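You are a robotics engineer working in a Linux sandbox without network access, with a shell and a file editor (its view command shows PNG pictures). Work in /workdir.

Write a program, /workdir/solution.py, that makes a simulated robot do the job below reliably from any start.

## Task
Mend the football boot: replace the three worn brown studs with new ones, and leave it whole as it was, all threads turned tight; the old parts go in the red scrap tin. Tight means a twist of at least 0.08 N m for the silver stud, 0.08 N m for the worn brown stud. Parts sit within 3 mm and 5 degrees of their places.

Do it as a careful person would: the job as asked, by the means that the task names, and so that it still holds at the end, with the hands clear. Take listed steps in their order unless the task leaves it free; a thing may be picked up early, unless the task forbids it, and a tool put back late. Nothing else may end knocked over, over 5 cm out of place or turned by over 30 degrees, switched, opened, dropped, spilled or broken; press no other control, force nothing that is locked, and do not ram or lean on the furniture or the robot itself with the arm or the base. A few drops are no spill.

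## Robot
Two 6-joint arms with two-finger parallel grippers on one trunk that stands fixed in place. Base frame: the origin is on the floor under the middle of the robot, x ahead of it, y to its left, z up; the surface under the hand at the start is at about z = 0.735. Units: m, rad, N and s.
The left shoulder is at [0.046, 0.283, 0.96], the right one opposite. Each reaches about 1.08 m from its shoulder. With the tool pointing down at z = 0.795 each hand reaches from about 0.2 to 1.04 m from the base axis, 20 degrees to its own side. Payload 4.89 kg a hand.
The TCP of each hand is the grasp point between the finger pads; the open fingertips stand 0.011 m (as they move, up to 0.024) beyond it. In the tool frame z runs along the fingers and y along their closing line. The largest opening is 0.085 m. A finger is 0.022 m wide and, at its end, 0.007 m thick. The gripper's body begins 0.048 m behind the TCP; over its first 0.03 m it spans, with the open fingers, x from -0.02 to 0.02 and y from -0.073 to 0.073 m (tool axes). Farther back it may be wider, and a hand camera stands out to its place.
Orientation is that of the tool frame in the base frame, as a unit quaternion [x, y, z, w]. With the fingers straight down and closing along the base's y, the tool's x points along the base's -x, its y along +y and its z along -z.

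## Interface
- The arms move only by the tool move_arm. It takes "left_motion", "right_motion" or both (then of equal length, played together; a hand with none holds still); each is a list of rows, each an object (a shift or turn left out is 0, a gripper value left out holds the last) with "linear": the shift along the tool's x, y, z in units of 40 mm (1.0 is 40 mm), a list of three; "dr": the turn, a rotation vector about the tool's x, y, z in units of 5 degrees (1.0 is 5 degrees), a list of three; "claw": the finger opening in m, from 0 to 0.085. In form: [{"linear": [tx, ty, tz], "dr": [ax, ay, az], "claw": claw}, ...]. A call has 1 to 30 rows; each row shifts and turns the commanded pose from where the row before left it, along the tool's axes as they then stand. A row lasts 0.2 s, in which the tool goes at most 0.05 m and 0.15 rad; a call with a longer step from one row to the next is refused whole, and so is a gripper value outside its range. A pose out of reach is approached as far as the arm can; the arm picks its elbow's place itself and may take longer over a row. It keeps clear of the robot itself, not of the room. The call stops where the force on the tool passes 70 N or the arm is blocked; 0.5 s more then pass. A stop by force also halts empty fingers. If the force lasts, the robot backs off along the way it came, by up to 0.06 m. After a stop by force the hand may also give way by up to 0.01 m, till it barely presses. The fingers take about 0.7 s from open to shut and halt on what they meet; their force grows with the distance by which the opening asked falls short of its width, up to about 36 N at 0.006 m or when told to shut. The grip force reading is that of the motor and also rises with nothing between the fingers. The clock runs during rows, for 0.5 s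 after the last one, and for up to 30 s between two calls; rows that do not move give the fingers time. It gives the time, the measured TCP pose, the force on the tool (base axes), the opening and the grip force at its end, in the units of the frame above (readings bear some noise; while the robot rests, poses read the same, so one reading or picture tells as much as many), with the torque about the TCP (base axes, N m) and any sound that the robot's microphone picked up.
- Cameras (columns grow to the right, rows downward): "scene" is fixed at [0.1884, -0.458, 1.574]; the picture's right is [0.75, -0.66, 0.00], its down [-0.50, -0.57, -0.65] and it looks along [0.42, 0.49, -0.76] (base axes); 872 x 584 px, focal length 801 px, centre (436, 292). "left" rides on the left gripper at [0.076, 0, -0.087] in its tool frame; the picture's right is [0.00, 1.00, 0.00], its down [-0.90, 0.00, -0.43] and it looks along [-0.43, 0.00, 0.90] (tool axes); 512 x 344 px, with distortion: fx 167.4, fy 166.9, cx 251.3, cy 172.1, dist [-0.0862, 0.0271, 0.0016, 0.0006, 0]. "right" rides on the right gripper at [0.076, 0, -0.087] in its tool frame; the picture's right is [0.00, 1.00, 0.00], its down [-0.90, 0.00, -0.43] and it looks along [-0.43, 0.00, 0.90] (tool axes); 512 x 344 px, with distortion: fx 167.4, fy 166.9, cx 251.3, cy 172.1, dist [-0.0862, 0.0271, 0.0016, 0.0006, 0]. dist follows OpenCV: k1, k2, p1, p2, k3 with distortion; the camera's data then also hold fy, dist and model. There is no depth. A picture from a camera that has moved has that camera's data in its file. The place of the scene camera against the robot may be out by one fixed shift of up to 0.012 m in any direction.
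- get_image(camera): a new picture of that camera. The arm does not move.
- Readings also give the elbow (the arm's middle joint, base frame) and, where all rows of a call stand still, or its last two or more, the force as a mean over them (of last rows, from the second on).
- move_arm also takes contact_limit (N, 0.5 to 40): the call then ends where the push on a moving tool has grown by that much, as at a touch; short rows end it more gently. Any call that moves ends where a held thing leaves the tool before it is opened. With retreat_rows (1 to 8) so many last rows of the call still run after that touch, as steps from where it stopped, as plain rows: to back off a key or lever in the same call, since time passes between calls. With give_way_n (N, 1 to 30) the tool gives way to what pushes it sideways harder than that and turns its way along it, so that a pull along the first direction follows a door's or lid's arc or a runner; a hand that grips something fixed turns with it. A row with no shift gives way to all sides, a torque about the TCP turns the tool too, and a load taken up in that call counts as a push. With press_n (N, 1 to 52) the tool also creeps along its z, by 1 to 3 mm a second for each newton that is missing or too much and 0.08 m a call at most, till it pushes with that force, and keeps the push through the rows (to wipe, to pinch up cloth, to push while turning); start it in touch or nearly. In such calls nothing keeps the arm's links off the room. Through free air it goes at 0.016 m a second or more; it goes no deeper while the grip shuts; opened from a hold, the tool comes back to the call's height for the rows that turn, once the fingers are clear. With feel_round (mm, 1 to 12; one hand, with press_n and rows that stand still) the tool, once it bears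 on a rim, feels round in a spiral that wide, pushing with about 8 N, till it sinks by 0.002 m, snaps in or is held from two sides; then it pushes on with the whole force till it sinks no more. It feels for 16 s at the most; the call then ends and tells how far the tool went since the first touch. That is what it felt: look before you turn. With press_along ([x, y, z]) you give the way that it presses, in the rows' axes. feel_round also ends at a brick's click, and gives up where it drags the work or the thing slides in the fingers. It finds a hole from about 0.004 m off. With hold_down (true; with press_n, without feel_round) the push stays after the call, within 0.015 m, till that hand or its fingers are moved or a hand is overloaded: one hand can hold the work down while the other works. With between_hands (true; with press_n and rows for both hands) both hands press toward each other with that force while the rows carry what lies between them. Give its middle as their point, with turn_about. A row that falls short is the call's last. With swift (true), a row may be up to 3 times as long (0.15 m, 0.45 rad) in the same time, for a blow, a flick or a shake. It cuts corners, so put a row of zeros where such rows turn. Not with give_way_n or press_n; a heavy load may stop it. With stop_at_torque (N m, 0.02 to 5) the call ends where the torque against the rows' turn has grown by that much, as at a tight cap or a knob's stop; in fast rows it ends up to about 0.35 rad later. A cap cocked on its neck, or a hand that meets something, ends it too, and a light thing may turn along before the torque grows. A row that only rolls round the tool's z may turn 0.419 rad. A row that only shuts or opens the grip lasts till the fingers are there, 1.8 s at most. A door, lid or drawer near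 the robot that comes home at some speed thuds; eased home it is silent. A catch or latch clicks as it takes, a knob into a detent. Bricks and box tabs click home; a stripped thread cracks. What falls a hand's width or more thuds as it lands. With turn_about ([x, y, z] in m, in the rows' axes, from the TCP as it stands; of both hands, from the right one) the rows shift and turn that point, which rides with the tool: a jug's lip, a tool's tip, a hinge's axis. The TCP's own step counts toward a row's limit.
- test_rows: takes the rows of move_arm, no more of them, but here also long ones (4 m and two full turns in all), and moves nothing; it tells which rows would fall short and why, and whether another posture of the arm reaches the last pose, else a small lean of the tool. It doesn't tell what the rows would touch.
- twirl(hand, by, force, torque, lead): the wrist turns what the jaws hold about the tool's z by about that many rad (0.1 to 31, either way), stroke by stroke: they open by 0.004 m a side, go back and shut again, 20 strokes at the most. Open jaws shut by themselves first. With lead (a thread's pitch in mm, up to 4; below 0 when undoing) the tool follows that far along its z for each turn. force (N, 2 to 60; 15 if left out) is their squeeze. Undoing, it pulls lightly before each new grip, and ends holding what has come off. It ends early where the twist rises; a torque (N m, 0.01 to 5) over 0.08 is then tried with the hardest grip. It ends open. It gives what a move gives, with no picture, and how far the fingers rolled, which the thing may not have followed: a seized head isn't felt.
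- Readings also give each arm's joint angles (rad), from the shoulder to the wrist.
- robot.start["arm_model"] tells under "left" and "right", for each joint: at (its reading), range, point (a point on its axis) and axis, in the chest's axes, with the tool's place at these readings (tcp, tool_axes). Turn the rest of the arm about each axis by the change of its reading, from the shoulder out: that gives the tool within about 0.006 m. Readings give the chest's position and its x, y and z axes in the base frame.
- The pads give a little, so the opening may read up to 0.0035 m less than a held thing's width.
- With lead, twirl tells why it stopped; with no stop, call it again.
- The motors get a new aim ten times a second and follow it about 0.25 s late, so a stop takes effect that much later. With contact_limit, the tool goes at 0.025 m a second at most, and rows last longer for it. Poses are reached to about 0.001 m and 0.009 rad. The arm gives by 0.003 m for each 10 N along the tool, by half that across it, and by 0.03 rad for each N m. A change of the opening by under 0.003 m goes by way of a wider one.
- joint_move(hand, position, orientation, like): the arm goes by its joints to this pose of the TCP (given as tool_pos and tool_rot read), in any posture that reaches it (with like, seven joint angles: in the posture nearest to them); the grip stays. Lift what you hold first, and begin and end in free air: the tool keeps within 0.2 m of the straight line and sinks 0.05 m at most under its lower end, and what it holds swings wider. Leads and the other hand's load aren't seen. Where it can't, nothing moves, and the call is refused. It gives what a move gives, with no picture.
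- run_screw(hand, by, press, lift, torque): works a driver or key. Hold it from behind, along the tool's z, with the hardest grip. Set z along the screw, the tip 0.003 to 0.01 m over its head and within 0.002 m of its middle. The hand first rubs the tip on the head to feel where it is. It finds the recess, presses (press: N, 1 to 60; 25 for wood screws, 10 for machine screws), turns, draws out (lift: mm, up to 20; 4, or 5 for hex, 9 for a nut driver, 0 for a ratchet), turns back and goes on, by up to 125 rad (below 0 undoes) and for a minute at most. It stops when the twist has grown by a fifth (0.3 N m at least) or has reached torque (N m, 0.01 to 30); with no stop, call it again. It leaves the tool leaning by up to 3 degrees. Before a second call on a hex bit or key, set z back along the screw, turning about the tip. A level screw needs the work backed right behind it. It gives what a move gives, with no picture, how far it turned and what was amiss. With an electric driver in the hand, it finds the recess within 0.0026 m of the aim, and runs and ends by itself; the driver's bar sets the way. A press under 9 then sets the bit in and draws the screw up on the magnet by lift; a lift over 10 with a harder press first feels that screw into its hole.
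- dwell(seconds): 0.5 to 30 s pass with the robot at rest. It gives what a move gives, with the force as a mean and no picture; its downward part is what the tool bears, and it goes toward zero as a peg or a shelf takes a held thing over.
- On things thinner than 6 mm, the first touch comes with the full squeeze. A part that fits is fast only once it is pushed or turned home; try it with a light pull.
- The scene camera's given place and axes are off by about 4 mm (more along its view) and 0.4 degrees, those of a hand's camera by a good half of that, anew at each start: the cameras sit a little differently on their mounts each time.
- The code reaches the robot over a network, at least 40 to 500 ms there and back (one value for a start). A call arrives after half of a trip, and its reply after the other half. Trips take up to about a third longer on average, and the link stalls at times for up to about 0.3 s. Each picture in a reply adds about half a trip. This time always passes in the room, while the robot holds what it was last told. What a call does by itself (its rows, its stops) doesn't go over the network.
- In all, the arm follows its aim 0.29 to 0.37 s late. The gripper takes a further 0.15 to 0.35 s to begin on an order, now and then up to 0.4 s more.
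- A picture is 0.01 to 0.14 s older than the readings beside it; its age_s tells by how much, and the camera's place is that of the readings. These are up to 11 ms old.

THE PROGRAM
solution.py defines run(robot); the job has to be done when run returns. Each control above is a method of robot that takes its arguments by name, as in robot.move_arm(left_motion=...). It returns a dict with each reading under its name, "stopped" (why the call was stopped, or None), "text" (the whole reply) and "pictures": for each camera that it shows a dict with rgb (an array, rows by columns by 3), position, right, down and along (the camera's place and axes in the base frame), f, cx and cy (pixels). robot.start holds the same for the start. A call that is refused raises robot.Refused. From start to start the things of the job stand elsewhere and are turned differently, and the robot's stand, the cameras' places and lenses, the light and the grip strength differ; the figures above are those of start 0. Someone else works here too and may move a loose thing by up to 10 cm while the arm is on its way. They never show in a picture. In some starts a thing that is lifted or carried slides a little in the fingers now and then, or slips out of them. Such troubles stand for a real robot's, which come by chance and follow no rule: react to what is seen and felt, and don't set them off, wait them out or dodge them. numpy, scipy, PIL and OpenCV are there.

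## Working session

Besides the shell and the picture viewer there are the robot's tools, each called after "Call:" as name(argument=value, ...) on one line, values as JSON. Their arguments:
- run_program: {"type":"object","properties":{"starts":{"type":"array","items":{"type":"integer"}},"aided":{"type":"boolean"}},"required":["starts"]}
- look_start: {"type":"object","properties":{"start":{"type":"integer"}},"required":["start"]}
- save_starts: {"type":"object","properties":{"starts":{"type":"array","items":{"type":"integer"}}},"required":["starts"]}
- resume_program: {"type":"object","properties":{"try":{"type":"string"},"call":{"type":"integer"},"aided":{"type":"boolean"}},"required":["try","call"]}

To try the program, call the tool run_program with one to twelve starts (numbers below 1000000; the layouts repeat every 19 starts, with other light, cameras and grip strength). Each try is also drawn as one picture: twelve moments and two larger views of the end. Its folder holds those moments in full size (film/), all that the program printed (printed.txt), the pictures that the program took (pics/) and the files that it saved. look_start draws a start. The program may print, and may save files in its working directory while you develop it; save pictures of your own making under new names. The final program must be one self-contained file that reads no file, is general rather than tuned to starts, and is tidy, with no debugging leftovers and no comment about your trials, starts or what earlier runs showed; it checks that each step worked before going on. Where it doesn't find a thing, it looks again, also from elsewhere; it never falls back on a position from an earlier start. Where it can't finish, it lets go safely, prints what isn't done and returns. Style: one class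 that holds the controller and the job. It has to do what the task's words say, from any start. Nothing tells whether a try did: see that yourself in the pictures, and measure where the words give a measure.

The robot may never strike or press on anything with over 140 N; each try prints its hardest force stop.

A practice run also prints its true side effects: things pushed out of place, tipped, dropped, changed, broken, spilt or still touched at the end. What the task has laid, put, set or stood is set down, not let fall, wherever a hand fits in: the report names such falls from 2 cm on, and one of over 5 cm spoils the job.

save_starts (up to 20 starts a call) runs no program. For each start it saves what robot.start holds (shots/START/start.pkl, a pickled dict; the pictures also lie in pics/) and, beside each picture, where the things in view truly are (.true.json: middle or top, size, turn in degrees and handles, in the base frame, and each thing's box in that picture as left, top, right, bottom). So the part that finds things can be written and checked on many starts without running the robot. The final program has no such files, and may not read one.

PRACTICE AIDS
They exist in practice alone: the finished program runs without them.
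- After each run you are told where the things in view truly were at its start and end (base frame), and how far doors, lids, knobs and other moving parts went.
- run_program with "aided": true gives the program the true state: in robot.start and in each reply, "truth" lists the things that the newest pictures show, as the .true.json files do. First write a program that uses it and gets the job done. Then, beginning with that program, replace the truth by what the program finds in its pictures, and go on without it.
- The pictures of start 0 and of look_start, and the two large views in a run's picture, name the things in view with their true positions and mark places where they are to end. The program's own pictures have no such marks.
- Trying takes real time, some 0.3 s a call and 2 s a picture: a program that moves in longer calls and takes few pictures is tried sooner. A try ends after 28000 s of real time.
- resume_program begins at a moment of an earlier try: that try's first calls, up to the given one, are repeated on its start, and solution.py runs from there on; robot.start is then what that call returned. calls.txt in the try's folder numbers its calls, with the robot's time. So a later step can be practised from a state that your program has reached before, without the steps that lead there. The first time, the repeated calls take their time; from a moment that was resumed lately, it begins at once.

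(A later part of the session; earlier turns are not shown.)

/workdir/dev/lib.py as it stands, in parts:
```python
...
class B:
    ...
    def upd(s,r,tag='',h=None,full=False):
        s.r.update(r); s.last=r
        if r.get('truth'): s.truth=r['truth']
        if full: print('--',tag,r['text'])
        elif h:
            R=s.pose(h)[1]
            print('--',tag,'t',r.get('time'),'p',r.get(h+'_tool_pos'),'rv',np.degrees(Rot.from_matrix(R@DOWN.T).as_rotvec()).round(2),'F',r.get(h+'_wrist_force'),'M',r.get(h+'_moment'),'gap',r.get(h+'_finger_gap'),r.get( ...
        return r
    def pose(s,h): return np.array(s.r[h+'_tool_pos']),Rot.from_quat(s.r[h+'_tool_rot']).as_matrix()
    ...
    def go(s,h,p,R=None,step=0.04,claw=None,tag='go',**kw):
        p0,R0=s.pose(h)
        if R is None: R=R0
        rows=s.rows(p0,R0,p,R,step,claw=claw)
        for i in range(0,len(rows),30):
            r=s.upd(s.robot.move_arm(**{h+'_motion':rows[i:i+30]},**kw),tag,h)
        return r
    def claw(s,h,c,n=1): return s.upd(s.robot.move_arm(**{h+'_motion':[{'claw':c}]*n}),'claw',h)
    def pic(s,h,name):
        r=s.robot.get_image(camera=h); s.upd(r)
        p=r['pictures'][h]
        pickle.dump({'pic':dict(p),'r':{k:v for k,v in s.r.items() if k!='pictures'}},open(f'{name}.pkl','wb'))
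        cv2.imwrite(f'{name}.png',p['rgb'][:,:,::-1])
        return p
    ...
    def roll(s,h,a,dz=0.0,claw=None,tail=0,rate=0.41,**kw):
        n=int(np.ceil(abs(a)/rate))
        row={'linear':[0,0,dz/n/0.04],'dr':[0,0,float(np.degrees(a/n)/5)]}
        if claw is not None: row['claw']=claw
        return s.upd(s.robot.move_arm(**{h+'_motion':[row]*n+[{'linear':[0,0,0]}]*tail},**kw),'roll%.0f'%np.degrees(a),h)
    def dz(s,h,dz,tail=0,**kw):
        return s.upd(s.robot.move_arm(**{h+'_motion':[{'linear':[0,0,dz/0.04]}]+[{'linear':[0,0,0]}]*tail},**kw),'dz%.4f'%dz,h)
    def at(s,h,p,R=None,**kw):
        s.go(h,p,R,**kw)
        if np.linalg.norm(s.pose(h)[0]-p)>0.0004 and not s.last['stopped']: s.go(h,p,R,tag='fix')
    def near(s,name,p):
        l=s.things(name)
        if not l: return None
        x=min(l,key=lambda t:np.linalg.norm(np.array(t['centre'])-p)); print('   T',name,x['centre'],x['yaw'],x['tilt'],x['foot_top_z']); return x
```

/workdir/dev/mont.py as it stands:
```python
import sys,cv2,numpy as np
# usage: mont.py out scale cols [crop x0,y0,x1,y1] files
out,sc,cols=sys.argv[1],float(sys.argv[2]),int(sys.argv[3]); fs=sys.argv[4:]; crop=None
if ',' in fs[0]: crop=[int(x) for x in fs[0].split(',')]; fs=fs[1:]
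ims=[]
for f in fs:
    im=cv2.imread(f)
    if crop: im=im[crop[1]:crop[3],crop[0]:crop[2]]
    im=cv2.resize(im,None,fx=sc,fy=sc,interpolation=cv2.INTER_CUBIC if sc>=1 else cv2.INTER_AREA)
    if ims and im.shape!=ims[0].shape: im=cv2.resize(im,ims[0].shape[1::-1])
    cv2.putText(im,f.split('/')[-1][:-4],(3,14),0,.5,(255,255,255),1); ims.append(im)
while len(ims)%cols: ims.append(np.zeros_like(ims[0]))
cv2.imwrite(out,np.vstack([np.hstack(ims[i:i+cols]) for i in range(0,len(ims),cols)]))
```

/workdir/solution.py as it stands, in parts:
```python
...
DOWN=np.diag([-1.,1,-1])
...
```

```bash
cd /workdir; cut -c1-150 runs/010_start0/printed.txt | grep -v -e 'dz-0.005' | head -32
```

```text
-- dz0.0010 t 194.5 p [0.5564, -0.1301, 0.8752] rv [ -0.16   0.   149.87] F [0.0, -0.3, 2.7] M [-0.01, -0.01, -0.01] gap 0.016 35.1  [] [-0.28, -0.42,
OFF (0.001, 0)
-- go t 196.8 p [0.5566, -0.1301, 0.8754] rv [  0.31   0.31 149.87] F [-2.6, 0.1, -22.3] M [0.0, 0.02, -0.03] gap 0.016 35.4  [] 
-- fix t 197.9 p [0.557, -0.1305, 0.8788] rv [  0.62   0.47 149.87] F [-2.4, 0.4, -23.5] M [0.01, 0.06, -0.01] gap 0.016 35.4  [] 
-- go t 199.3 p [0.5569, -0.1305, 0.8789] rv [  0.31   0.31 149.87] F [-5.3, -3.4, -3.7] M [-0.06, 0.13, -0.04] gap 0.016 35.4 stopped in row 3 (right
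   T silver stud [0.556, -0.13, 0.858] -90.0 0 [0.846, 0.869]
-- dz0.0015 t 201.0 p [0.5569, -0.1305, 0.879] rv [  0.     0.31 149.87] F [-10.9, -4.5, 0.1] M [-0.13, 0.24, 0.03] gap 0.016 36.2  [] [-10.6, -4.07, 
   T silver stud [0.556, -0.13, 0.858] -90.0 0 [0.846, 0.869]
OFF (0.002, 0)
-- go t 203.2 p [0.557, -0.1305, 0.879] rv [  0.16   0.16 149.87] F [-12.1, -4.2, -10.8] M [-0.06, 0.19, 0.03] gap 0.016 36.2  [] 
-- fix t 204.4 p [0.5569, -0.1305, 0.8791] rv [  0.16   0.16 149.98] F [-13.6, -6.4, -12.6] M [-0.06, 0.33, 0.04] gap 0.016 35.8  [] 
-- go t 205.5 p [0.5569, -0.1306, 0.8791] rv [  0.16   0.16 149.98] F [-3.9, -1.9, -3.8] M [-0.06, 0.11, 0.01] gap 0.016 36.1 stopped in row 2 (right 
   T silver stud [0.556, -0.13, 0.858] -90.0 0 [0.846, 0.869]
-- dz0.0015 t 207.2 p [0.5569, -0.1306, 0.8791] rv [  0.16   0.   149.98] F [-4.6, -1.3, -1.8] M [-0.02, 0.12, 0.02] gap 0.016 35.8  [] [-4.5, -1.56, 
   T silver stud [0.556, -0.13, 0.858] -90.0 0 [0.846, 0.869]
OFF (0, 0.002)
-- go t 209.7 p [0.5569, -0.1305, 0.8792] rv [  0.16   0.47 149.87] F [-2.2, -7.7, -8.0] M [-0.04, 0.01, 0.01] gap 0.016 36.4  [] 
-- fix t 210.8 p [0.5568, -0.1304, 0.8793] rv [ -0.31   0.62 149.84] F [-0.2, -12.9, -9.5] M [-0.24, 0.04, 0.01] gap 0.016 35.8  [] 
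-- go t 212.2 p [0.5568, -0.1304, 0.8793] rv [ -0.47   0.62 149.84] F [-3.8, 0.2, -2.5] M [-0.02, 0.09, 0.0] gap 0.016 35.5 stopped in row 3 (right ha
   T silver stud [0.556, -0.13, 0.858] -90.0 0 [0.846, 0.869]
-- dz0.0015 t 214.0 p [0.5568, -0.1304, 0.8793] rv [ -0.62   0.62 149.84] F [-3.9, -0.6, -1.1] M [0.05, 0.1, 0.01] gap 0.016 35.2  [] [-3.78, -0.21, -
   T silver stud [0.556, -0.13, 0.858] -90.0 0 [0.846, 0.869]
OFF (0, -0.003)
-- go t 216.3 p [0.5568, -0.1307, 0.8795] rv [ -0.31  -0.31 149.87] F [2.9, 5.0, -9.7] M [0.01, -0.08, -0.01] gap 0.016 35.9  [] 
-- fix t 217.4 p [0.5568, -0.1308, 0.8795] rv [ -0.16  -0.62 149.98] F [4.5, 12.7, -11.3] M [0.12, -0.13, 0.01] gap 0.016 36.1  [] 
-- go t 218.8 p [0.5568, -0.1308, 0.8795] rv [  0.    -0.78 149.98] F [0.1, 0.1, -1.6] M [0.01, 0.03, 0.03] gap 0.016 35.8 stopped in row 3 (right han
   T silver stud [0.556, -0.13, 0.858] -90.0 0 [0.846, 0.869]
-- dz0.0015 t 220.5 p [0.5568, -0.1308, 0.8795] rv [  0.    -0.78 149.98] F [-0.2, -1.4, 2.8] M [-0.02, -0.01, -0.01] gap 0.016 35.8  [] [-0.36, -0.21
   T silver stud [0.556, -0.13, 0.858] -90.0 0 [0.846, 0.869]
OFF (0.005, 0)
-- go t 222.8 p [0.5571, -0.1306, 0.8796] rv [  0.47   0.16 150.09] F [-12.4, -1.6, -5.3] M [0.08, 0.2, 0.04] gap 0.016 35.6  [] 
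-- fix t 223.9 p [0.5573, -0.1305, 0.8796] rv [  0.93   0.62 149.73] F [-24.1, -2.8, -2.5] M [-0.04, 0.43, 0.02] gap 0.016 35.8  [] 
```

```bash
cd /workdir && cat > dev/e6.py <<'E'
def run(robot):
    b=B(robot); h='right'; D=np.radians; S='silver stud'
    P=np.array([0.556,-0.13,0.86])
    b.dz(h,0.001,tail=3)
    b.roll(h,D(-25)); p0,R=b.pose(h)
    b.dz(h,-0.0015,tail=3); b.roll(h,D(-10)); b.near(S,P)
    p1,R=b.pose(h)
    for off in [(0.001,0),(0.002,0),(0,0.002),(0,-0.003),(0.005,0)]:
        print('OFF',off)
        b.dz(h,-0.005)
        b.at(h,p0+[off[0],off[1],0.004],R)
        b.go(h,p0+[off[0],off[1],-0.003],R,step=0.001,contact_limit=2); b.near(S,P)
        b.dz(h,0.0015,tail=3); b.near(S,P)
    b.dz(h,-0.005)
    b.at(h,p0+[0.003,0,0.002],R)
    t=time.time()
    r=b.upd(robot.move_arm(right_motion=[{'linear':[0,0,0]}]*3,press_n=6,feel_round=4),'feel',h); b.near(S,P); print(time.time()-t, r['stopped'])
    b.pic(h,'d0')
    b.claw(h,0.024); b.near(S,P); b.pic(h,'d1')
    b.upd(robot.dwell(seconds=3),'dw',h); b.near(S,P)
E
cat dev/lib.py dev/e6.py > solution.py
```

```text
(no output)
```

Call:
resume_program(try="006_start0", call=90, aided=true)

```text
start 0: the program ran to its end; ended at 250 s after 37 calls; force stops 0; side effects: none; picture: runs/011_start0/film.png
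truly, at the start (base frame, m): silver stud middle [0.519, 0.054, 0.746], turned -129.0 degrees; silver stud middle [0.599, 0.048, 0.853], turned -90.0 degrees; silver stud middle [0.549, -0.074, 0.853], turned -90.0 degrees; silver stud middle [0.599, 0.106, 0.746], turned -164.0 degrees; silver stud middle [0.669, -0.163, 0.746], turned -68.0 degrees; silver stud middle [0.606, -0.13, 0.853], turned -90.0 degrees; worn brown stud middle [0.557, 0.048, 0.849], turned -90.0 degrees; worn brown stud middle [0.607, -0.074, 0.849], turned -90.0 degrees; worn brown stud middle [0.556, -0.13, 0.849], turned -90.0 degrees; scrap tin top [0.578, -0.263, 0.739], turned -90.0 degrees; stud holder middle [0.578, 0.142, 0.745], turned -90.0 degrees; red lace middle [0.57, 0.312, 0.745]; red lace tip middle [0.565, 0.322, 0.738], turned -91.0 degrees; red scrap tin middle [0.578, -0.263, 0.749], turned -90.0 degrees; lacing chart middle [0.888, 0.452, 0.87], turned -90.0 degrees; leaflet middle [0.841, -0.08, 0.868], turned -100.0 degrees
truly, at the end (base frame, m): silver stud middle [0.519, 0.054, 0.746], turned -129.0 degrees; silver stud middle [0.599, 0.048, 0.853], turned -90.0 degrees; silver stud middle [0.549, -0.074, 0.853], turned -90.0 degrees; silver stud middle [0.599, 0.106, 0.746], turned -164.0 degrees; silver stud middle [0.556, -0.13, 0.858], turned -54.0 degrees; silver stud middle [0.606, -0.13, 0.853], turned -90.0 degrees; worn brown stud middle [0.557, 0.048, 0.849], turned -90.0 degrees; worn brown stud middle [0.607, -0.074, 0.849], turned -90.0 degrees; worn brown stud middle [0.577, -0.274, 0.747], turned 30.0 degrees; scrap tin top [0.578, -0.264, 0.739], turned -90.0 degrees; red scrap tin middle [0.578, -0.264, 0.749], turned -90.0 degrees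; leaflet middle [0.841, -0.08, 0.868], turned -100.0 degrees; stud holder middle [0.578, 0.142, 0.745], turned -90.0 degrees; red lace middle [0.57, 0.312, 0.745]; red lace tip middle [0.565, 0.322, 0.738], turned -91.0 degrees; lacing chart middle [0.888, 0.452, 0.87], turned -90.0 degrees
s muc [] 
   T silver stud [0.555, -0.133, 0.858] -55.0 0 [0.847, 0.87]
-- dz0.0015 t 227.2 p [0.5567, -0.1332, 0.876] rv [  -0.18   -0.53 -174.96] F [-0.1, -0.4, 3.2] M [0.0, -0.01, 0.02] gap 0.016 35.1  [] [-0.06, 0.09, 2.56]
   T silver stud [0.555, -0.133, 0.858] -55.0 0 [0.847, 0.87]
OFF (0.005, 0)
-- dz-0.0050 t 228.3 p [0.5569, -0.1331, 0.8799] rv [  -0.18   -0.53 -174.96] F [-0.8, 0.2, -0.6] M [-0.04, 0.04, 0.01] gap 0.016 35.7  [] 
-- go t 229.5 p [0.5614, -0.1296, 0.8786] rv [  -0.18   -0.53 -174.96] F [-0.2, 0.1, 0.1] M [0.01, 0.01, 0.03] gap 0.016 36.0  [] 
-- fix t 230.7 p [0.562, -0.13, 0.8795] rv [  -0.      0.7  -174.84] F [-0.3, 0.3, 0.0] M [-0.01, 0.02, 0.01] gap 0.016 36.0  [] 
-- go t 232.6 p [0.5617, -0.1302, 0.8759] rv [  -0.7     0.18 -174.84] F [0.5, 0.7, 0.2] M [-0.03, 0.0, 0.0] gap 0.016 36.1 stopped in row 6 (right hand): the force on the tool changed by as muc [] 
   T silver stud [0.56, -0.13, 0.858] -55.0 0 [0.847, 0.87]
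-- dz0.0015 t 234.4 p [0.5617, -0.1302, 0.8759] rv [  -0.7     0.18 -174.84] F [-0.2, -0.6, 2.7] M [0.05, 0.03, 0.01] gap 0.016 36.0  [] [-0.35, -0.21, 2.42]
   T silver stud [0.56, -0.13, 0.858] -55.0 0 [0.847, 0.87]
-- dz-0.0050 t 235.6 p [0.5615, -0.1304, 0.8801] rv [  -0.7     0.18 -174.84] F [0.6, -0.2, 0.0] M [0.01, 0.0, 0.0] gap 0.016 35.7  [] 
-- go t 236.7 p [0.5593, -0.1296, 0.8768] rv [  -0.18   -0.53 -175.41] F [-0.6, 0.2, 0.8] M [0.0, 0.0, 0.02] gap 0.016 36.2  [] 
-- fix t 237.8 p [0.5595, -0.1298, 0.8767] rv [  -0.35   -0.35 -174.84] F [-1.8, 1.8, 0.5] M [0.02, 0.07, -0.01] gap 0.016 36.0  [] 
-- feel t 243.6 p [0.5589, -0.13, 0.8754] rv [   0.7   -0.  -174.5] F [0.5, 1.0, 0.2] M [-0.01, -0.01, -0.05] gap 0.016 35.2 stopped in row 3 (right hand): it sank and bears again, or is held fro ['the right tool went since the first touch: [-0.0008, -0.0001, 0.0001]'] [-1.86, 0.51, 5.64]
   T silver stud [0.556, -0.13, 0.858] -54.0 1 [0.846, 0.869]
6.877509117126465 stopped in row 3 (right hand): it sank and bears again, or is held from two sides; the commanded pose is now the measured one
-- claw t 245.5 p [0.5589, -0.13, 0.8754] rv [   0.87   -0.   -174.38] F [0.1, 0.1, 0.0] M [0.0, -0.02, -0.01] gap 0.0235 0.1  [] [-0.1, 0.32, -0.22]
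   T silver stud [0.556, -0.13, 0.858] -54.0 0 [0.846, 0.869]
-- dw t 249.6 p [0.5589, -0.13, 0.8754] rv [   0.87   -0.   -174.38] F [-0.4, 0.1, 1.4] M [-0.03, 0.0, -0.02] gap 0.0235 0.1  [] [-0.13, 0.0, -0.14]
   T silver stud [0.556, -0.13, 0.858] -54.0 0 [0.846, 0.869]
```

```bash
cd /workdir; cut -c1-150 runs/011_start0/printed.txt | grep -v -e 'dz-0.005' -e fix| head -28
```

```text
-- dz0.0010 t 194.5 p [0.5564, -0.1301, 0.8752] rv [ -0.16   0.   149.87] F [0.0, -0.3, 2.7] M [-0.01, -0.01, -0.01] gap 0.016 35.1  [] [-0.28, -0.42,
-- roll-25 t 195.8 p [0.5566, -0.1301, 0.8752] rv [  0.18   0.18 174.96] F [-0.5, 0.0, 2.9] M [0.0, -0.01, 0.02] gap 0.016 35.5  [] 
-- dz-0.0015 t 197.6 p [0.5564, -0.1301, 0.8762] rv [  0.18   0.18 174.96] F [-0.7, -0.1, 0.0] M [-0.02, -0.01, 0.01] gap 0.016 35.9  [] [-0.02, -0.19
-- roll-10 t 198.8 p [0.5564, -0.1301, 0.8761] rv [  -0.18   -0.18 -174.96] F [0.2, 0.8, -0.4] M [-0.02, 0.03, -0.02] gap 0.016 35.8  [] 
   T silver stud [0.556, -0.13, 0.859] -55.0 0 [0.847, 0.87]
OFF (0.001, 0)
-- go t 201.0 p [0.558, -0.13, 0.8793] rv [  -0.     -0.18 -175.07] F [0.5, 0.5, -0.6] M [0.0, 0.02, 0.01] gap 0.016 36.2  [] 
-- go t 203.9 p [0.557, -0.1298, 0.8756] rv [  -0.53   -0.   -175.07] F [-0.6, 1.2, -2.6] M [0.02, 0.03, 0.0] gap 0.016 36.7 stopped in row 5 (right h
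   T silver stud [0.556, -0.13, 0.858] -55.0 0 [0.846, 0.869]
-- dz0.0015 t 205.7 p [0.5571, -0.1298, 0.8756] rv [  -0.7     0.17 -174.73] F [-4.0, 0.8, 1.8] M [0.01, 0.07, 0.02] gap 0.016 35.5  [] [-3.9, 1.17, 1
   T silver stud [0.556, -0.13, 0.858] -55.0 0 [0.846, 0.869]
OFF (0.002, 0)
-- go t 207.9 p [0.5584, -0.1299, 0.8789] rv [  -0.52   -0.   -174.73] F [-0.5, -0.8, 0.3] M [0.0, -0.05, 0.0] gap 0.016 35.5  [] 
-- go t 211.1 p [0.5581, -0.1299, 0.8755] rv [  -0.18   -0.53 -174.84] F [-0.1, 0.1, 0.5] M [0.0, -0.04, 0.02] gap 0.016 36.4 stopped in row 6 (right 
   T silver stud [0.556, -0.13, 0.858] -55.0 0 [0.846, 0.869]
-- dz0.0015 t 212.8 p [0.5581, -0.1299, 0.8755] rv [  -0.18   -0.53 -174.84] F [-0.2, 0.0, 2.3] M [0.04, 0.01, -0.02] gap 0.016 35.7  [] [-0.11, -0.12
   T silver stud [0.556, -0.13, 0.858] -55.0 0 [0.846, 0.869]
OFF (0, 0.002)
-- go t 215.2 p [0.5566, -0.1285, 0.8791] rv [  -0.7     0.18 -174.95] F [-0.8, 0.5, 0.6] M [-0.01, -0.01, -0.01] gap 0.016 35.8  [] 
-- go t 218.2 p [0.5566, -0.1274, 0.876] rv [  -0.18   -0.53 -174.96] F [-0.3, 0.2, 0.0] M [-0.03, 0.01, 0.0] gap 0.016 35.6 stopped in row 6 (right h
   T silver stud [0.555, -0.128, 0.858] -55.0 0 [0.847, 0.87]
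-- dz0.0015 t 219.9 p [0.5567, -0.1273, 0.8759] rv [  -0.     -0.53 -174.96] F [-1.1, -0.3, 3.4] M [0.02, 0.01, -0.02] gap 0.016 35.7  [] [-0.68, -0.3
   T silver stud [0.555, -0.128, 0.858] -55.0 0 [0.847, 0.87]
OFF (0, -0.003)
-- go t 222.3 p [0.5561, -0.1341, 0.8787] rv [  -0.18    0.7  -174.84] F [0.7, -0.4, -0.8] M [-0.01, 0.03, 0.03] gap 0.016 35.9  [] 
-- go t 225.4 p [0.5567, -0.1332, 0.8761] rv [  -0.18   -0.53 -174.96] F [0.8, 0.9, -0.1] M [0.02, -0.01, 0.03] gap 0.016 35.4 stopped in row 6 (right
   T silver stud [0.555, -0.133, 0.858] -55.0 0 [0.847, 0.87]
-- dz0.0015 t 227.2 p [0.5567, -0.1332, 0.876] rv [  -0.18   -0.53 -174.96] F [-0.1, -0.4, 3.2] M [0.0, -0.01, 0.02] gap 0.016 35.1  [] [-0.06, 0.09, 
```

```bash
cd /workdir && cat > dev/core0.py <<'E'
import numpy as np, cv2, pickle, time, os
from types import SimpleNamespace as Record
from scipy.spatial.transform import Rotation
np.set_printoptions(precision=4, suppress=True, linewidth=160)
UP=np.array([0.,0,1]); DOWN=np.diag([-1.,1,-1])
def rot(v): return Rotation.from_rotvec(v).as_matrix()
def unit(v): return v/np.linalg.norm(v,axis=-1,keepdims=True)
def wrap(a): return (a+np.pi)%(2*np.pi)-np.pi
def upright(yaw): return rot(UP*yaw)@DOWN
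class Core:
    def __init__(self,robot):
        self.robot=robot; self.state=dict(robot.start); self.truth=robot.start.get('truth'); self.n=0
        self.aim={h:self.pose(h) for h in ('left','right')}
        self.arms={h:self.measure_arm(robot.start['arm_model'][h]) for h in self.aim}
    def measure_arm(self,model):
        chest=np.array(self.state['chest position']); axes=np.array(self.state['chest axes']).T
        point=np.array(model['point'])@axes.T+chest; axis=np.array(model['axis'])@axes.T
        tcp=axes@model['tcp']+chest; tool=axes@np.array(model['tool_axes']).T
        side=axis[1]
        def span(a,b): return np.linalg.norm(np.cross(a-b,side))
        length=(tcp-point[5])@tool[:,2]; wrist=tcp-length*tool[:,2]
        arm=Record(base=point[0],offset=(wrist-point[0])@side,upper=span(point[1],point[3]),fore=span(point[3],point[4]),
                   link=span(point[5],wrist),length=length,sense=np.sign(axis[6]@tool[:,2]),zero=0.0,limit=model['range'][6][1])
        arm.zero=model['at'][6]-self.posture(arm,tcp,tool).roll
        return arm
    def posture(self,arm,p,R):
        z=R[...,2]; wrist=p-arm.length*z; d=wrist-arm.base
        radius=np.sqrt(np.maximum(d[...,0]**2+d[...,1]**2-arm.offset**2,1e-6))
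        az=np.arctan2(d[...,1],d[...,0])-np.arctan2(arm.offset,radius)
        side=np.stack([-np.sin(az),np.cos(az),0*az],-1)
        link=unit(np.cross(z,side)); knee=wrist-arm.link*link
        reach=np.linalg.norm(knee-arm.offset*side-arm.base,axis=-1)
        roll=wrap(arm.zero+arm.sense*np.arctan2((link*R[...,1]).sum(-1),-(link*R[...,0]).sum(-1)))
        return Record(spare=arm.upper+arm.fore-reach,roll=roll,wrist=wrist,knee=knee,side=side)
    def pose(self,h): return np.array(self.state[h+'_tool_pos']),Rotation.from_quat(self.state[h+'_tool_rot']).as_matrix()
    def take(self,r):
        self.state.update(r)
        if r.get('truth'): self.truth=r['truth']
        return r
    def path(self,h,p,R,step=0.045,turn=0.14):
        p0,R0=self.aim[h]; arm=self.arms[h]
        swing=np.cross(R0[:,2],R[:,2]); s=np.linalg.norm(swing)
        swing=swing/max(s,1e-9)*np.arctan2(s,R0[:,2]@R[:,2])
        twist=Rotation.from_matrix((rot(swing)@R0).T@R).as_rotvec()[2]
        want=arm.sense*(self.posture(arm,p,R).roll-self.state[h+'_joint angles'][6])
        twist=want+wrap(twist-want)
        n=max(1,int(np.ceil(max(np.linalg.norm(p-p0)/step,np.hypot(np.linalg.norm(swing),twist)/turn))))
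        return [(p0+(p-p0)*t,rot(swing*t)@R0@rot(UP*twist*t)) for t in np.arange(1,n+1)/n]
    def follow(self,h,poses,claw=None,**kw):
        for i in range(0,len(poses),30):
            rows=[]; p0,R0=self.aim[h]
            for p,R in poses[i:i+30]:
                rows.append({'linear':(R0.T@(p-p0)/0.04).tolist(),'dr':(Rotation.from_matrix(R0.T@R).as_rotvec(degrees=True)/5).tolist()})
                p0,R0=p,R
            if claw is not None: rows[0]['claw']=claw
            r=self.take(self.robot.move_arm(**{h+'_motion':rows},**kw))
            self.aim[h]=(p0,R0)
            e=self.pose(h)[0]-p0; er=Rotation.from_matrix(R0.T@self.pose(h)[1]).as_rotvec(degrees=True)
            print('mv',h,r['time'],p0,'err',(e*1000).round(1),er.round(2),'roll',round(float(self.posture(self.arms[h],p0,R0).roll),2),r[h+'_joint angles'][6],r[h+'_finger_gap'],r['stopped'] or '',[l for l in r['text'].split('\n') if not l.startswith(('left_','right_','chest','time','stopped','right joints','left joints'))],flush=True)
            if r['stopped'] or np.linalg.norm(e)>0.004:
                self.aim[h]=self.pose(h); return r
        return r
    def move(self,h,p,R=None,claw=None,step=0.045,**kw):
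        return self.follow(h,self.path(h,np.array(p,float),self.aim[h][1] if R is None else R,step),claw,**kw)
    def pic(self,cam,name):
        r=self.take(self.robot.get_image(camera=cam)); p=r['pictures'][cam]
        pickle.dump({'pic':dict(p),'r':{k:v for k,v in self.state.items() if k not in('pictures','text')}},open(f'{name}.pkl','wb'))
        cv2.imwrite(f'{name}.png',p['rgb'][:,:,::-1])
        return p
    def things(self,name): return [x for x in self.truth if x['name']==name]
E
cat > dev/e7.py <<'E'
def run(robot):
    b=Core(robot); D=np.radians
    print(b.arms)
    cam=np.array(robot.start['pictures']['scene']['position'])
    b.move('right',[0.40,-0.55,1.1],upright(0),claw=0.03)
    h='left'
    p=np.array([0.50,0.12,1.0])
    mid=p+[0,0,0.08]
    v=unit(mid-cam); z=unit(-UP+v*(v@UP)); 
    for k,a in enumerate([0,90,180,270]):
        x=rot(z*D(a))@v; R=np.column_stack([x,np.cross(z,x),z])
        print(b.posture(b.arms[h],p,R))
        b.move(h,p,R,claw=0.028); b.pic('scene',f'g{k}')
    b.move(h,[0.40,0.55,1.1],upright(0)); b.pic('scene','s0')
    h='right'
    c=np.array([0.578,-0.05,0.80])
    for k,(p,yaw,tilt) in enumerate([([0.56,-0.05,0.95],0,0),([0.62,-0.05,0.93],160,0),([0.578,-0.1,0.92],90,0),([0.578,0.0,0.92],-90,0),([0.44,-0.05,0.90],0,20),([0.44,-0.05,0.81],0,40)]):
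        b.move(h,p,rot([0,-D(tilt),0])@upright(D(yaw)),claw=0.085); b.pic(h,f'h{k}')
E
cat dev/core0.py dev/e7.py > solution.py
```

```text
(no output)
```

Call:
run_program(starts=[11], aided=true)

```text
start 11: the program ran to its end; ended at 43 s after 23 calls; force stops 0; side effects: none; picture: runs/012_start11/film.png
truly, at the start (base frame, m): silver stud middle [0.686, -0.05, 0.746], turned 17.0 degrees; silver stud middle [0.599, 0.048, 0.853], turned -90.0 degrees; silver stud middle [0.549, -0.074, 0.853], turned -90.0 degrees; silver stud middle [0.484, 0.126, 0.746], turned 23.0 degrees; silver stud middle [0.458, -0.053, 0.746], turned -85.0 degrees; silver stud middle [0.606, -0.13, 0.853], turned -90.0 degrees; worn brown stud middle [0.557, 0.048, 0.849], turned -90.0 degrees; worn brown stud middle [0.607, -0.074, 0.849], turned -90.0 degrees; worn brown stud middle [0.556, -0.13, 0.849], turned -90.0 degrees; scrap tin top [0.578, -0.263, 0.739], turned -90.0 degrees; red lace middle [0.57, 0.312, 0.745]; stud holder middle [0.578, 0.142, 0.745], turned -90.0 degrees; red lace tip middle [0.565, 0.322, 0.738], turned -91.0 degrees; red scrap tin middle [0.578, -0.263, 0.749], turned -90.0 degrees; lacing chart middle [0.888, 0.452, 0.87], turned -90.0 degrees
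truly, at the end (base frame, m): silver stud middle [0.686, -0.05, 0.746], turned 17.0 degrees; silver stud middle [0.599, 0.048, 0.853], turned -90.0 degrees; silver stud middle [0.549, -0.074, 0.853], turned -90.0 degrees; silver stud middle [0.484, 0.126, 0.746], turned 23.0 degrees; silver stud middle [0.458, -0.053, 0.746], turned -85.0 degrees; silver stud middle [0.606, -0.13, 0.853], turned -90.0 degrees; worn brown stud middle [0.557, 0.048, 0.849], turned -90.0 degrees; worn brown stud middle [0.607, -0.074, 0.849], turned -90.0 degrees; worn brown stud middle [0.556, -0.13, 0.849], turned -90.0 degrees; scrap tin top [0.578, -0.263, 0.739], turned -90.0 degrees; stud holder middle [0.578, 0.142, 0.745], turned -90.0 degrees; red scrap tin middle [0.578, -0.263, 0.749], turned -90.0 degrees; red lace middle [0.57, 0.312, 0.745]; leaflet middle [0.844, -0.099, 0.868], turned -98.0 degrees; red lace tip middle [0.565, 0.322, 0.738], turned -91.0 degrees
sured one ['the right forearm leant on something, up to 29 N', 'stops so far: 1']
namespace(spare=np.float64(0.22197161054740389), roll=np.float64(2.438182183689481), wrist=array([0.5348, 0.0096, 1.2125]), knee=array([0.4529, 0.0541, 1.249 ]), side=array([ 0.4775,  0.8786, -0.    ]))
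mv left 4.8 [0.5  0.12 1.  ] err [ 0.1 -1.  -0.9] [-0.17 -0.01 -0.02] roll 2.44 2.442 0.0279  ['the right forearm leant on something, up to 17 N', 'stops so far: 1']
namespace(spare=np.float64(0.22197161054740389), roll=np.float64(0.8673858568945843), wrist=array([0.5348, 0.0096, 1.2125]), knee=array([0.4529, 0.0541, 1.249 ]), side=array([ 0.4775,  0.8786, -0.    ]))
mv left 8.1 [0.5  0.12 1.  ] err [0.5 0.1 0.2] [ 0.23 -0.   -0.09] roll 0.87 0.864 0.0279  ['the right forearm leant on something, up to 15 N', 'stops so far: 1']
namespace(spare=np.float64(0.22197161054740389), roll=np.float64(-0.7034104699003123), wrist=array([0.5348, 0.0096, 1.2125]), knee=array([0.4529, 0.0541, 1.249 ]), side=array([ 0.4775,  0.8786, -0.    ]))
mv left 11.5 [0.5  0.12 1.  ] err [-0.1  0.2  0.8] [ 0.06 -0.07  0.12] roll -0.7 -0.705 0.0279  ['the right forearm leant on something, up to 15 N', 'stops so far: 1']
namespace(spare=np.float64(0.22197161054740389), roll=np.float64(-2.2742067966952093), wrist=array([0.5348, 0.0096, 1.2125]), knee=array([0.4529, 0.0541, 1.249 ]), side=array([ 0.4775,  0.8786, -0.    ]))
mv left 14.8 [0.5  0.12 1.  ] err [-0.3  0.7  0.9] [-0.11 -0.09 -0.06] roll -2.27 -2.274 0.0279  ['the right forearm leant on something, up to 15 N', 'stops so far: 1']
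mv left 20.0 [0.4  0.55 1.1 ] err [-0.8  0.5  0.1] [ 0.11 -0.23 -0.11] roll -0.74 -0.744 0.0279  ['the right forearm leant on something, up to 18 N', 'stops so far: 1']
mv right 23.8 [ 0.56 -0.05  0.95] err [-0.7 -1.3 -0.7] [-0.11 -0.   -0.23] roll 0.42 0.415 0.0846  ['the right forearm leant on something, up to 13 N', 'stops so far: 1']
mv right 28.6 [ 0.62 -0.05  0.93] err [ 0.9 -0.8  0.7] [ 0.02  0.11 -0.08] roll -2.41 -2.412 0.0846  ['stops so far: 1']
mv right 32.1 [ 0.578 -0.1    0.92 ] err [ 1.3 -0.3 -0.2] [ 0.08 -0.08 -0.  ] roll -1.24 -1.241 0.0846  ['stops so far: 1']
mv right 37.6 [0.578 0.    0.92 ] err [ 1.5 -0.7 -0.3] [ 0.08 -0.08  0.08] roll 2.05 2.051 0.0846  ['stops so far: 1']
mv right 40.9 [ 0.44 -0.05  0.9 ] err [ 0.5 -0.3  0.6] [ 0.15 -0.15  0.21] roll 0.58 0.581 0.0846  ['stops so far: 1']
mv right 42.4 [ 0.44 -0.05  0.81] err [0.4 0.1 0.4] [0.16 0.38 0.43] roll 0.58 0.59 0.0846  ['stops so far: 1']
```

```bash
cd /workdir; head -12 runs/012_start11/printed.txt | cut -c1-400; python3 dev/mont.py dev/m.png 1 2 runs/012_start11/g[0-3].png
```

```text
{'left': namespace(base=array([0.0599, 0.4202, 0.96  ]), offset=np.float64(-0.13400204332956056), upper=np.float64(0.42496621553541414), fore=np.float64(0.39204673593425887), link=np.float64(0.10007252142206809), length=np.float64(0.24199002000000022), sense=np.float64(-1.0), zero=np.float64(-0.00010730007943242359), limit=3.05433), 'right': namespace(base=array([ 0.0599, -0.4198,  0.96  ]), offse
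mv right 1.3 [ 0.4  -0.55  1.1 ] err [143.9  97.2  -2.5] [-0.23 -0.23 -0.34] roll -0.74 -0.356 0.0306 stopped in row 4 (right hand): the arm was blocked; the commanded pose is now the measured one ['the right forearm leant on something, up to 29 N', 'stops so far: 1']
namespace(spare=np.float64(0.22197161054740389), roll=np.float64(2.438182183689481), wrist=array([0.5348, 0.0096, 1.2125]), knee=array([0.4529, 0.0541, 1.249 ]), side=array([ 0.4775,  0.8786, -0.    ]))
mv left 4.8 [0.5  0.12 1.  ] err [ 0.1 -1.  -0.9] [-0.17 -0.01 -0.02] roll 2.44 2.442 0.0279  ['the right forearm leant on something, up to 17 N', 'stops so far: 1']
namespace(spare=np.float64(0.22197161054740389), roll=np.float64(0.8673858568945843), wrist=array([0.5348, 0.0096, 1.2125]), knee=array([0.4529, 0.0541, 1.249 ]), side=array([ 0.4775,  0.8786, -0.    ]))
mv left 8.1 [0.5  0.12 1.  ] err [0.5 0.1 0.2] [ 0.23 -0.   -0.09] roll 0.87 0.864 0.0279  ['the right forearm leant on something, up to 15 N', 'stops so far: 1']
namespace(spare=np.float64(0.22197161054740389), roll=np.float64(-0.7034104699003123), wrist=array([0.5348, 0.0096, 1.2125]), knee=array([0.4529, 0.0541, 1.249 ]), side=array([ 0.4775,  0.8786, -0.    ]))
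mv left 11.5 [0.5  0.12 1.  ] err [-0.1  0.2  0.8] [ 0.06 -0.07  0.12] roll -0.7 -0.705 0.0279  ['the right forearm leant on something, up to 15 N', 'stops so far: 1']
namespace(spare=np.float64(0.22197161054740389), roll=np.float64(-2.2742067966952093), wrist=array([0.5348, 0.0096, 1.2125]), knee=array([0.4529, 0.0541, 1.249 ]), side=array([ 0.4775,  0.8786, -0.    ]))
mv left 14.8 [0.5  0.12 1.  ] err [-0.3  0.7  0.9] [-0.11 -0.09 -0.06] roll -2.27 -2.274 0.0279  ['the right forearm leant on something, up to 15 N', 'stops so far: 1']
mv left 20.0 [0.4  0.55 1.1 ] err [-0.8  0.5  0.1] [ 0.11 -0.23 -0.11] roll -0.74 -0.744 0.0279  ['the right forearm leant on something, up to 18 N', 'stops so far: 1']
mv right 23.8 [ 0.56 -0.05  0.95] err [-0.7 -1.3 -0.7] [-0.11 -0.   -0.23] roll 0.42 0.415 0.0846  ['the right forearm leant on something, up to 13 N', 'stops so far: 1']
```

View /workdir/dev/m.png

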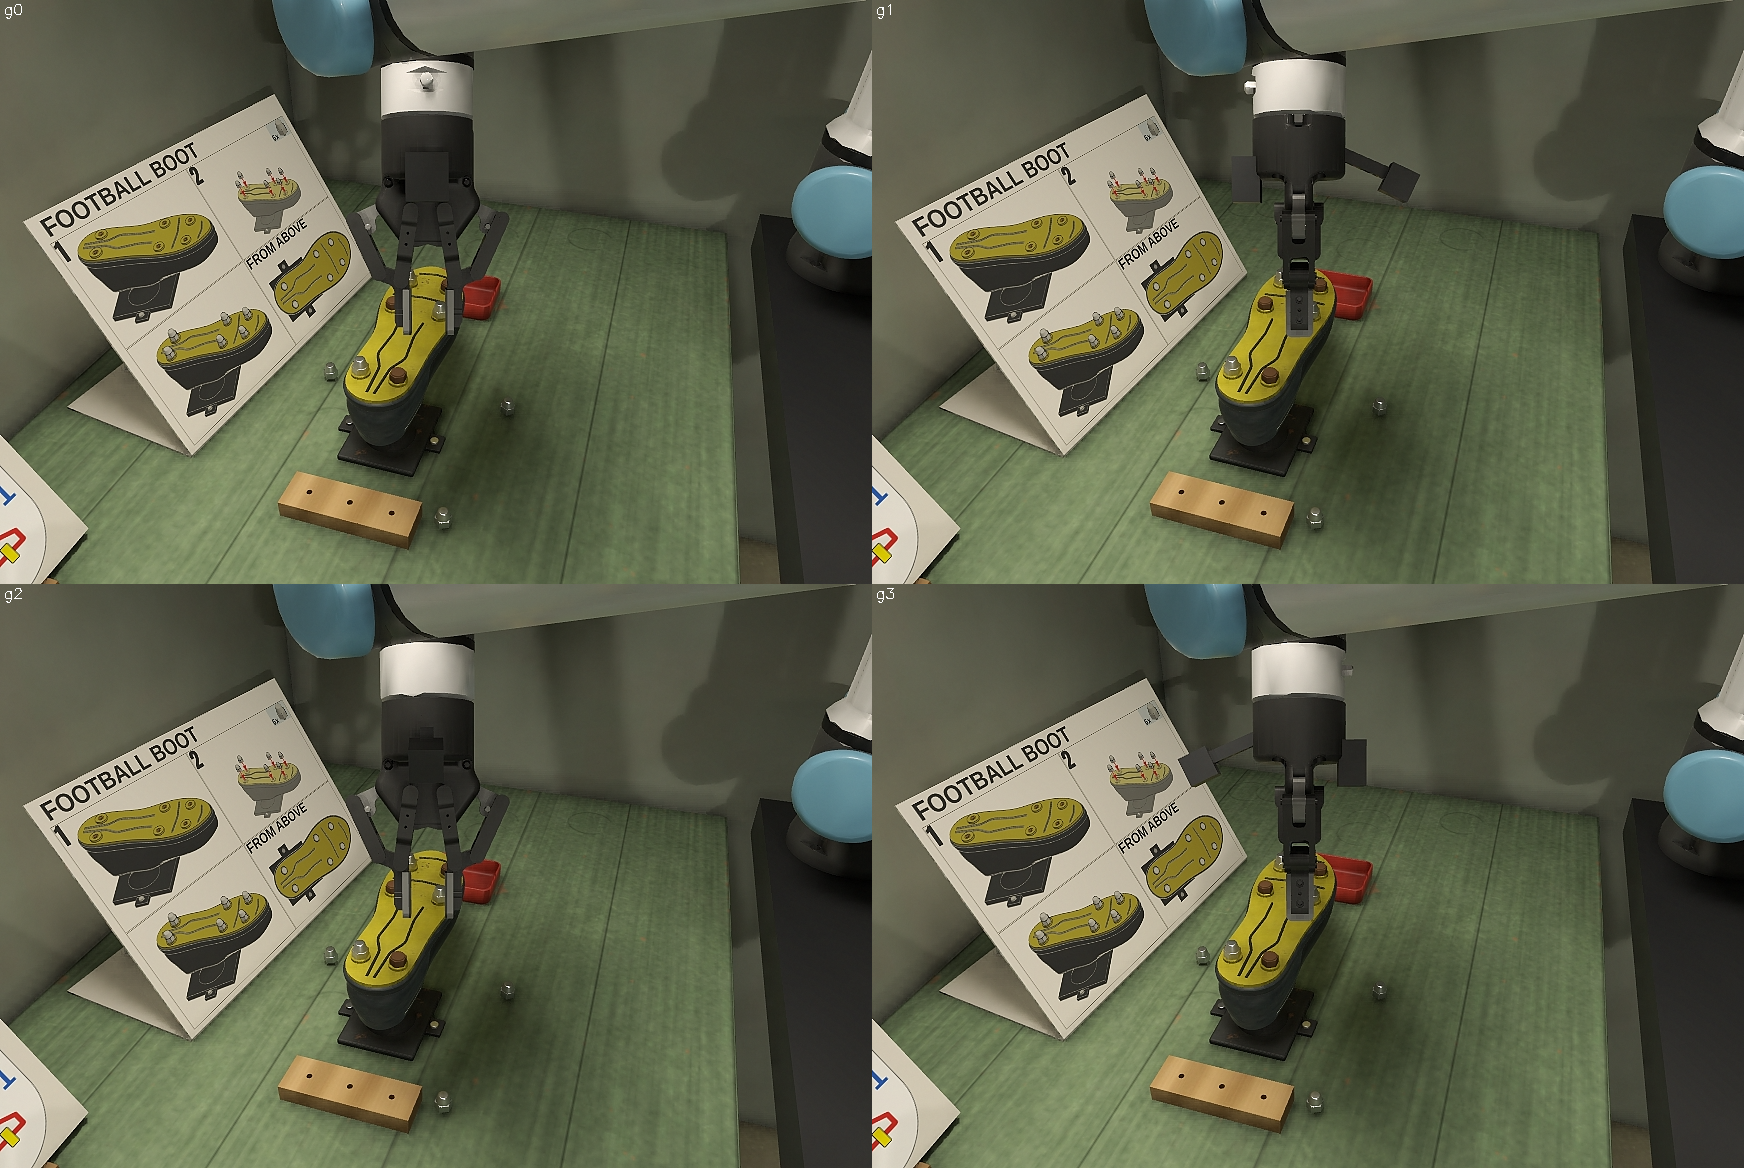

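```bash
cd /workdir && cat > dev/cam.py <<'E'
import numpy as np, cv2, pickle
from scipy.spatial.transform import Rotation
def load(f): return pickle.load(open(f,'rb'))
def project(c,P):
    d=np.asarray(P)-c['position']; z=d@c['along']; x=d@c['right']/z; y=d@c['down']/z
    if 'dist' in c:
        k1,k2,p1,p2,k3=c['dist']; r=x*x+y*y; g=1+k1*r+k2*r*r+k3*r**3
        x,y=x*g+2*p1*x*y+p2*(r+2*x*x),y*g+p1*(r+2*y*y)+2*p2*x*y
    return np.stack([c['cx']+c['f']*x,c['cy']+c.get('fy',c['f'])*y],-1)
def rect(c,o,a,b,ra,rb,res,grid=0.01,gain=1):
    A,B=np.meshgrid(np.arange(*ra,res),np.arange(*rb,res))
    uv=project(c,o+A[...,None]*a+B[...,None]*b).astype(np.float32)
    im=cv2.remap(c['rgb'][:,:,::-1],uv[...,0],uv[...,1],cv2.INTER_CUBIC)
    im=np.clip(255*(im/255.)**gain,0,255).astype(np.uint8).copy()
    if grid:
        ov=im.copy()
        for v in np.arange(np.ceil(ra[0]/grid-1e-6),ra[1]/grid):
            x=int(round((v*grid-ra[0])/res)); cv2.line(ov,(x,0),(x,im.shape[0]),(0,255,255) if v%5==0 else (255,255,0),1)
            if v%2==0: cv2.putText(im,str(int(round(v*grid*1000))),(x-8,12),0,.35,(0,0,255),1);cv2.putText(ov,str(int(round(v*grid*1000))),(x-8,12),0,.35,(0,0,255),1)
        for v in np.arange(np.ceil(rb[0]/grid-1e-6),rb[1]/grid):
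            y=int(round((v*grid-rb[0])/res)); cv2.line(ov,(0,y),(im.shape[1],y),(0,255,255) if v%5==0 else (255,255,0),1)
            if v%2==0: cv2.putText(im,str(int(round(v*grid*1000))),(0,y+4),0,.35,(0,0,255),1);cv2.putText(ov,str(int(round(v*grid*1000))),(0,y+4),0,.35,(0,0,255),1)
        im=cv2.addWeighted(im,.75,ov,.25,0)
    return im
E
cd dev; python3 - <<'E'
from cam import *
ims=[]
for k,ax in [(1,0),(0,1)]:
    d=load(f'../runs/012_start11/g{k}.pkl'); p=np.array(d['r']['left_tool_pos']); R=Rotation.from_quat(d['r']['left_tool_rot']).as_matrix()
    ims.append(rect(d['pic'],p,R[:,ax],R[:,2],(-.08,.11) if ax==0 else (-.09,.09),(-.2,.04),.00025,gain=.5))
cv2.imwrite('m.png',np.hstack(ims))
E
```

```text
(no output)
```

View /workdir/dev/m.png

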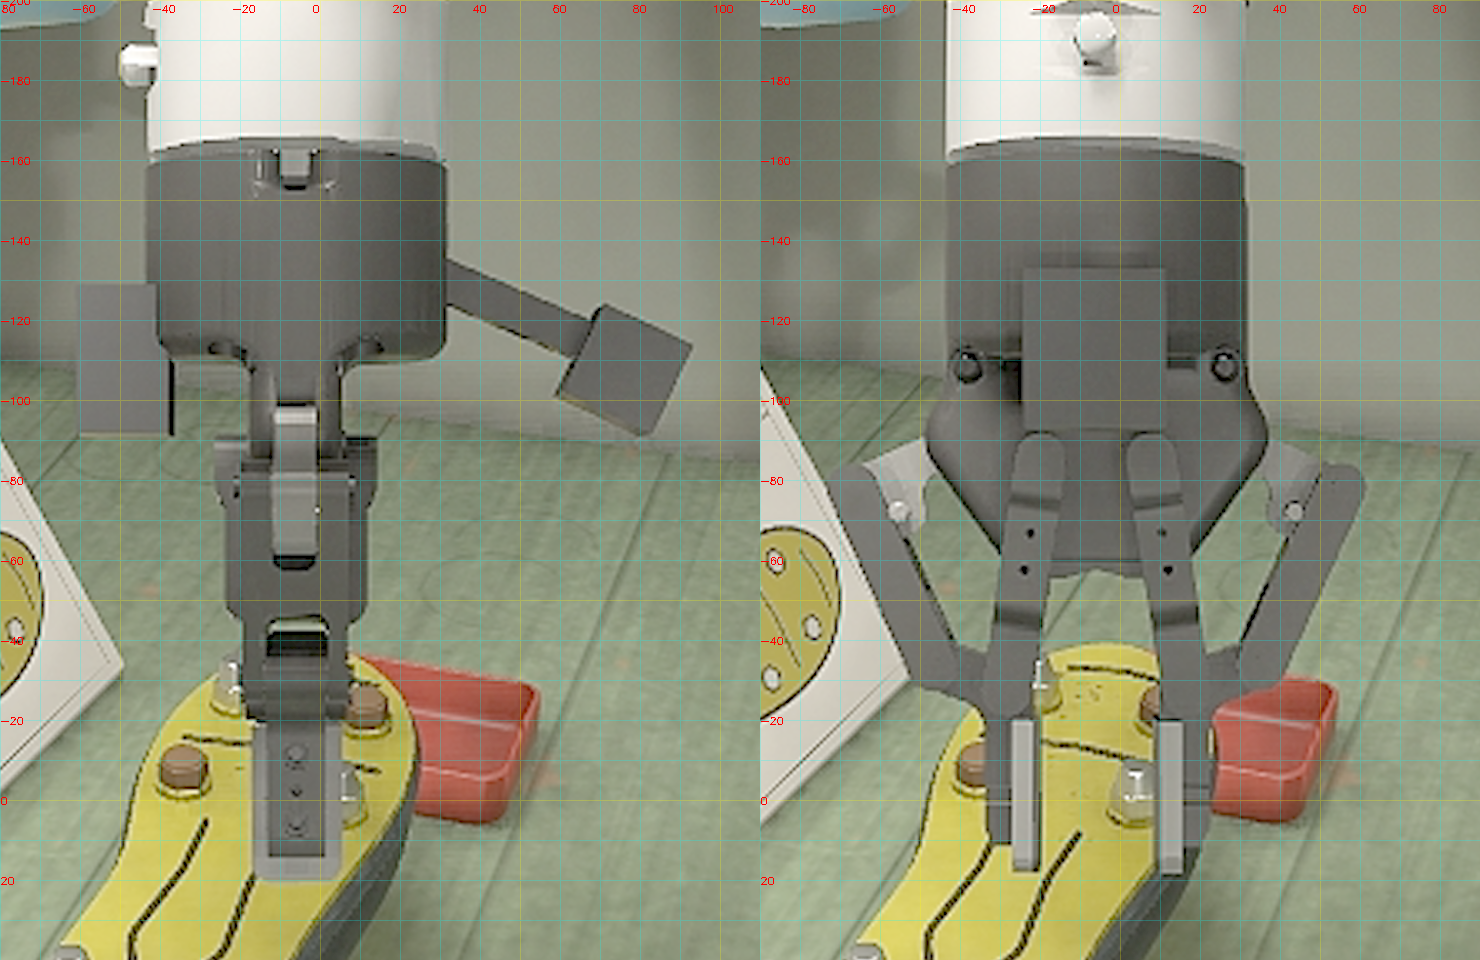

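```bash
cd /workdir/dev; python3 - <<'E'
from cam import *
X,Y,Z=np.eye(3)
o=np.array([0.578,-0.05,0])
ims=[]
d=load('../runs/012_start11/h0.pkl'); ims.append(rect(d['pic'],o+Z*.845,-Y,-X,(-.16,.16),(-.08,.08),.0004))
d=load('../runs/012_start11/h1.pkl'); ims.append(rect(d['pic'],o+Z*.845,-Y,-X,(-.16,.16),(-.08,.08),.0004))
d=load('../runs/012_start11/h5.pkl'); ims.append(rect(d['pic'],o+Z*.735,-Y,-Z,(-.16,.16),(-.14,.02),.0004,gain=.6))
d=load('../runs/012_start11/h4.pkl'); ims.append(rect(d['pic'],o+Z*.741,-Y,-X,(-.16,.16),(-.08,.08),.0004,gain=.6))
ims=[i[:400,:800] for i in ims]
cv2.imwrite('m.png',np.vstack([np.hstack(ims[:2]),np.hstack(ims[2:])]))
E
```

```text
(no output)
```

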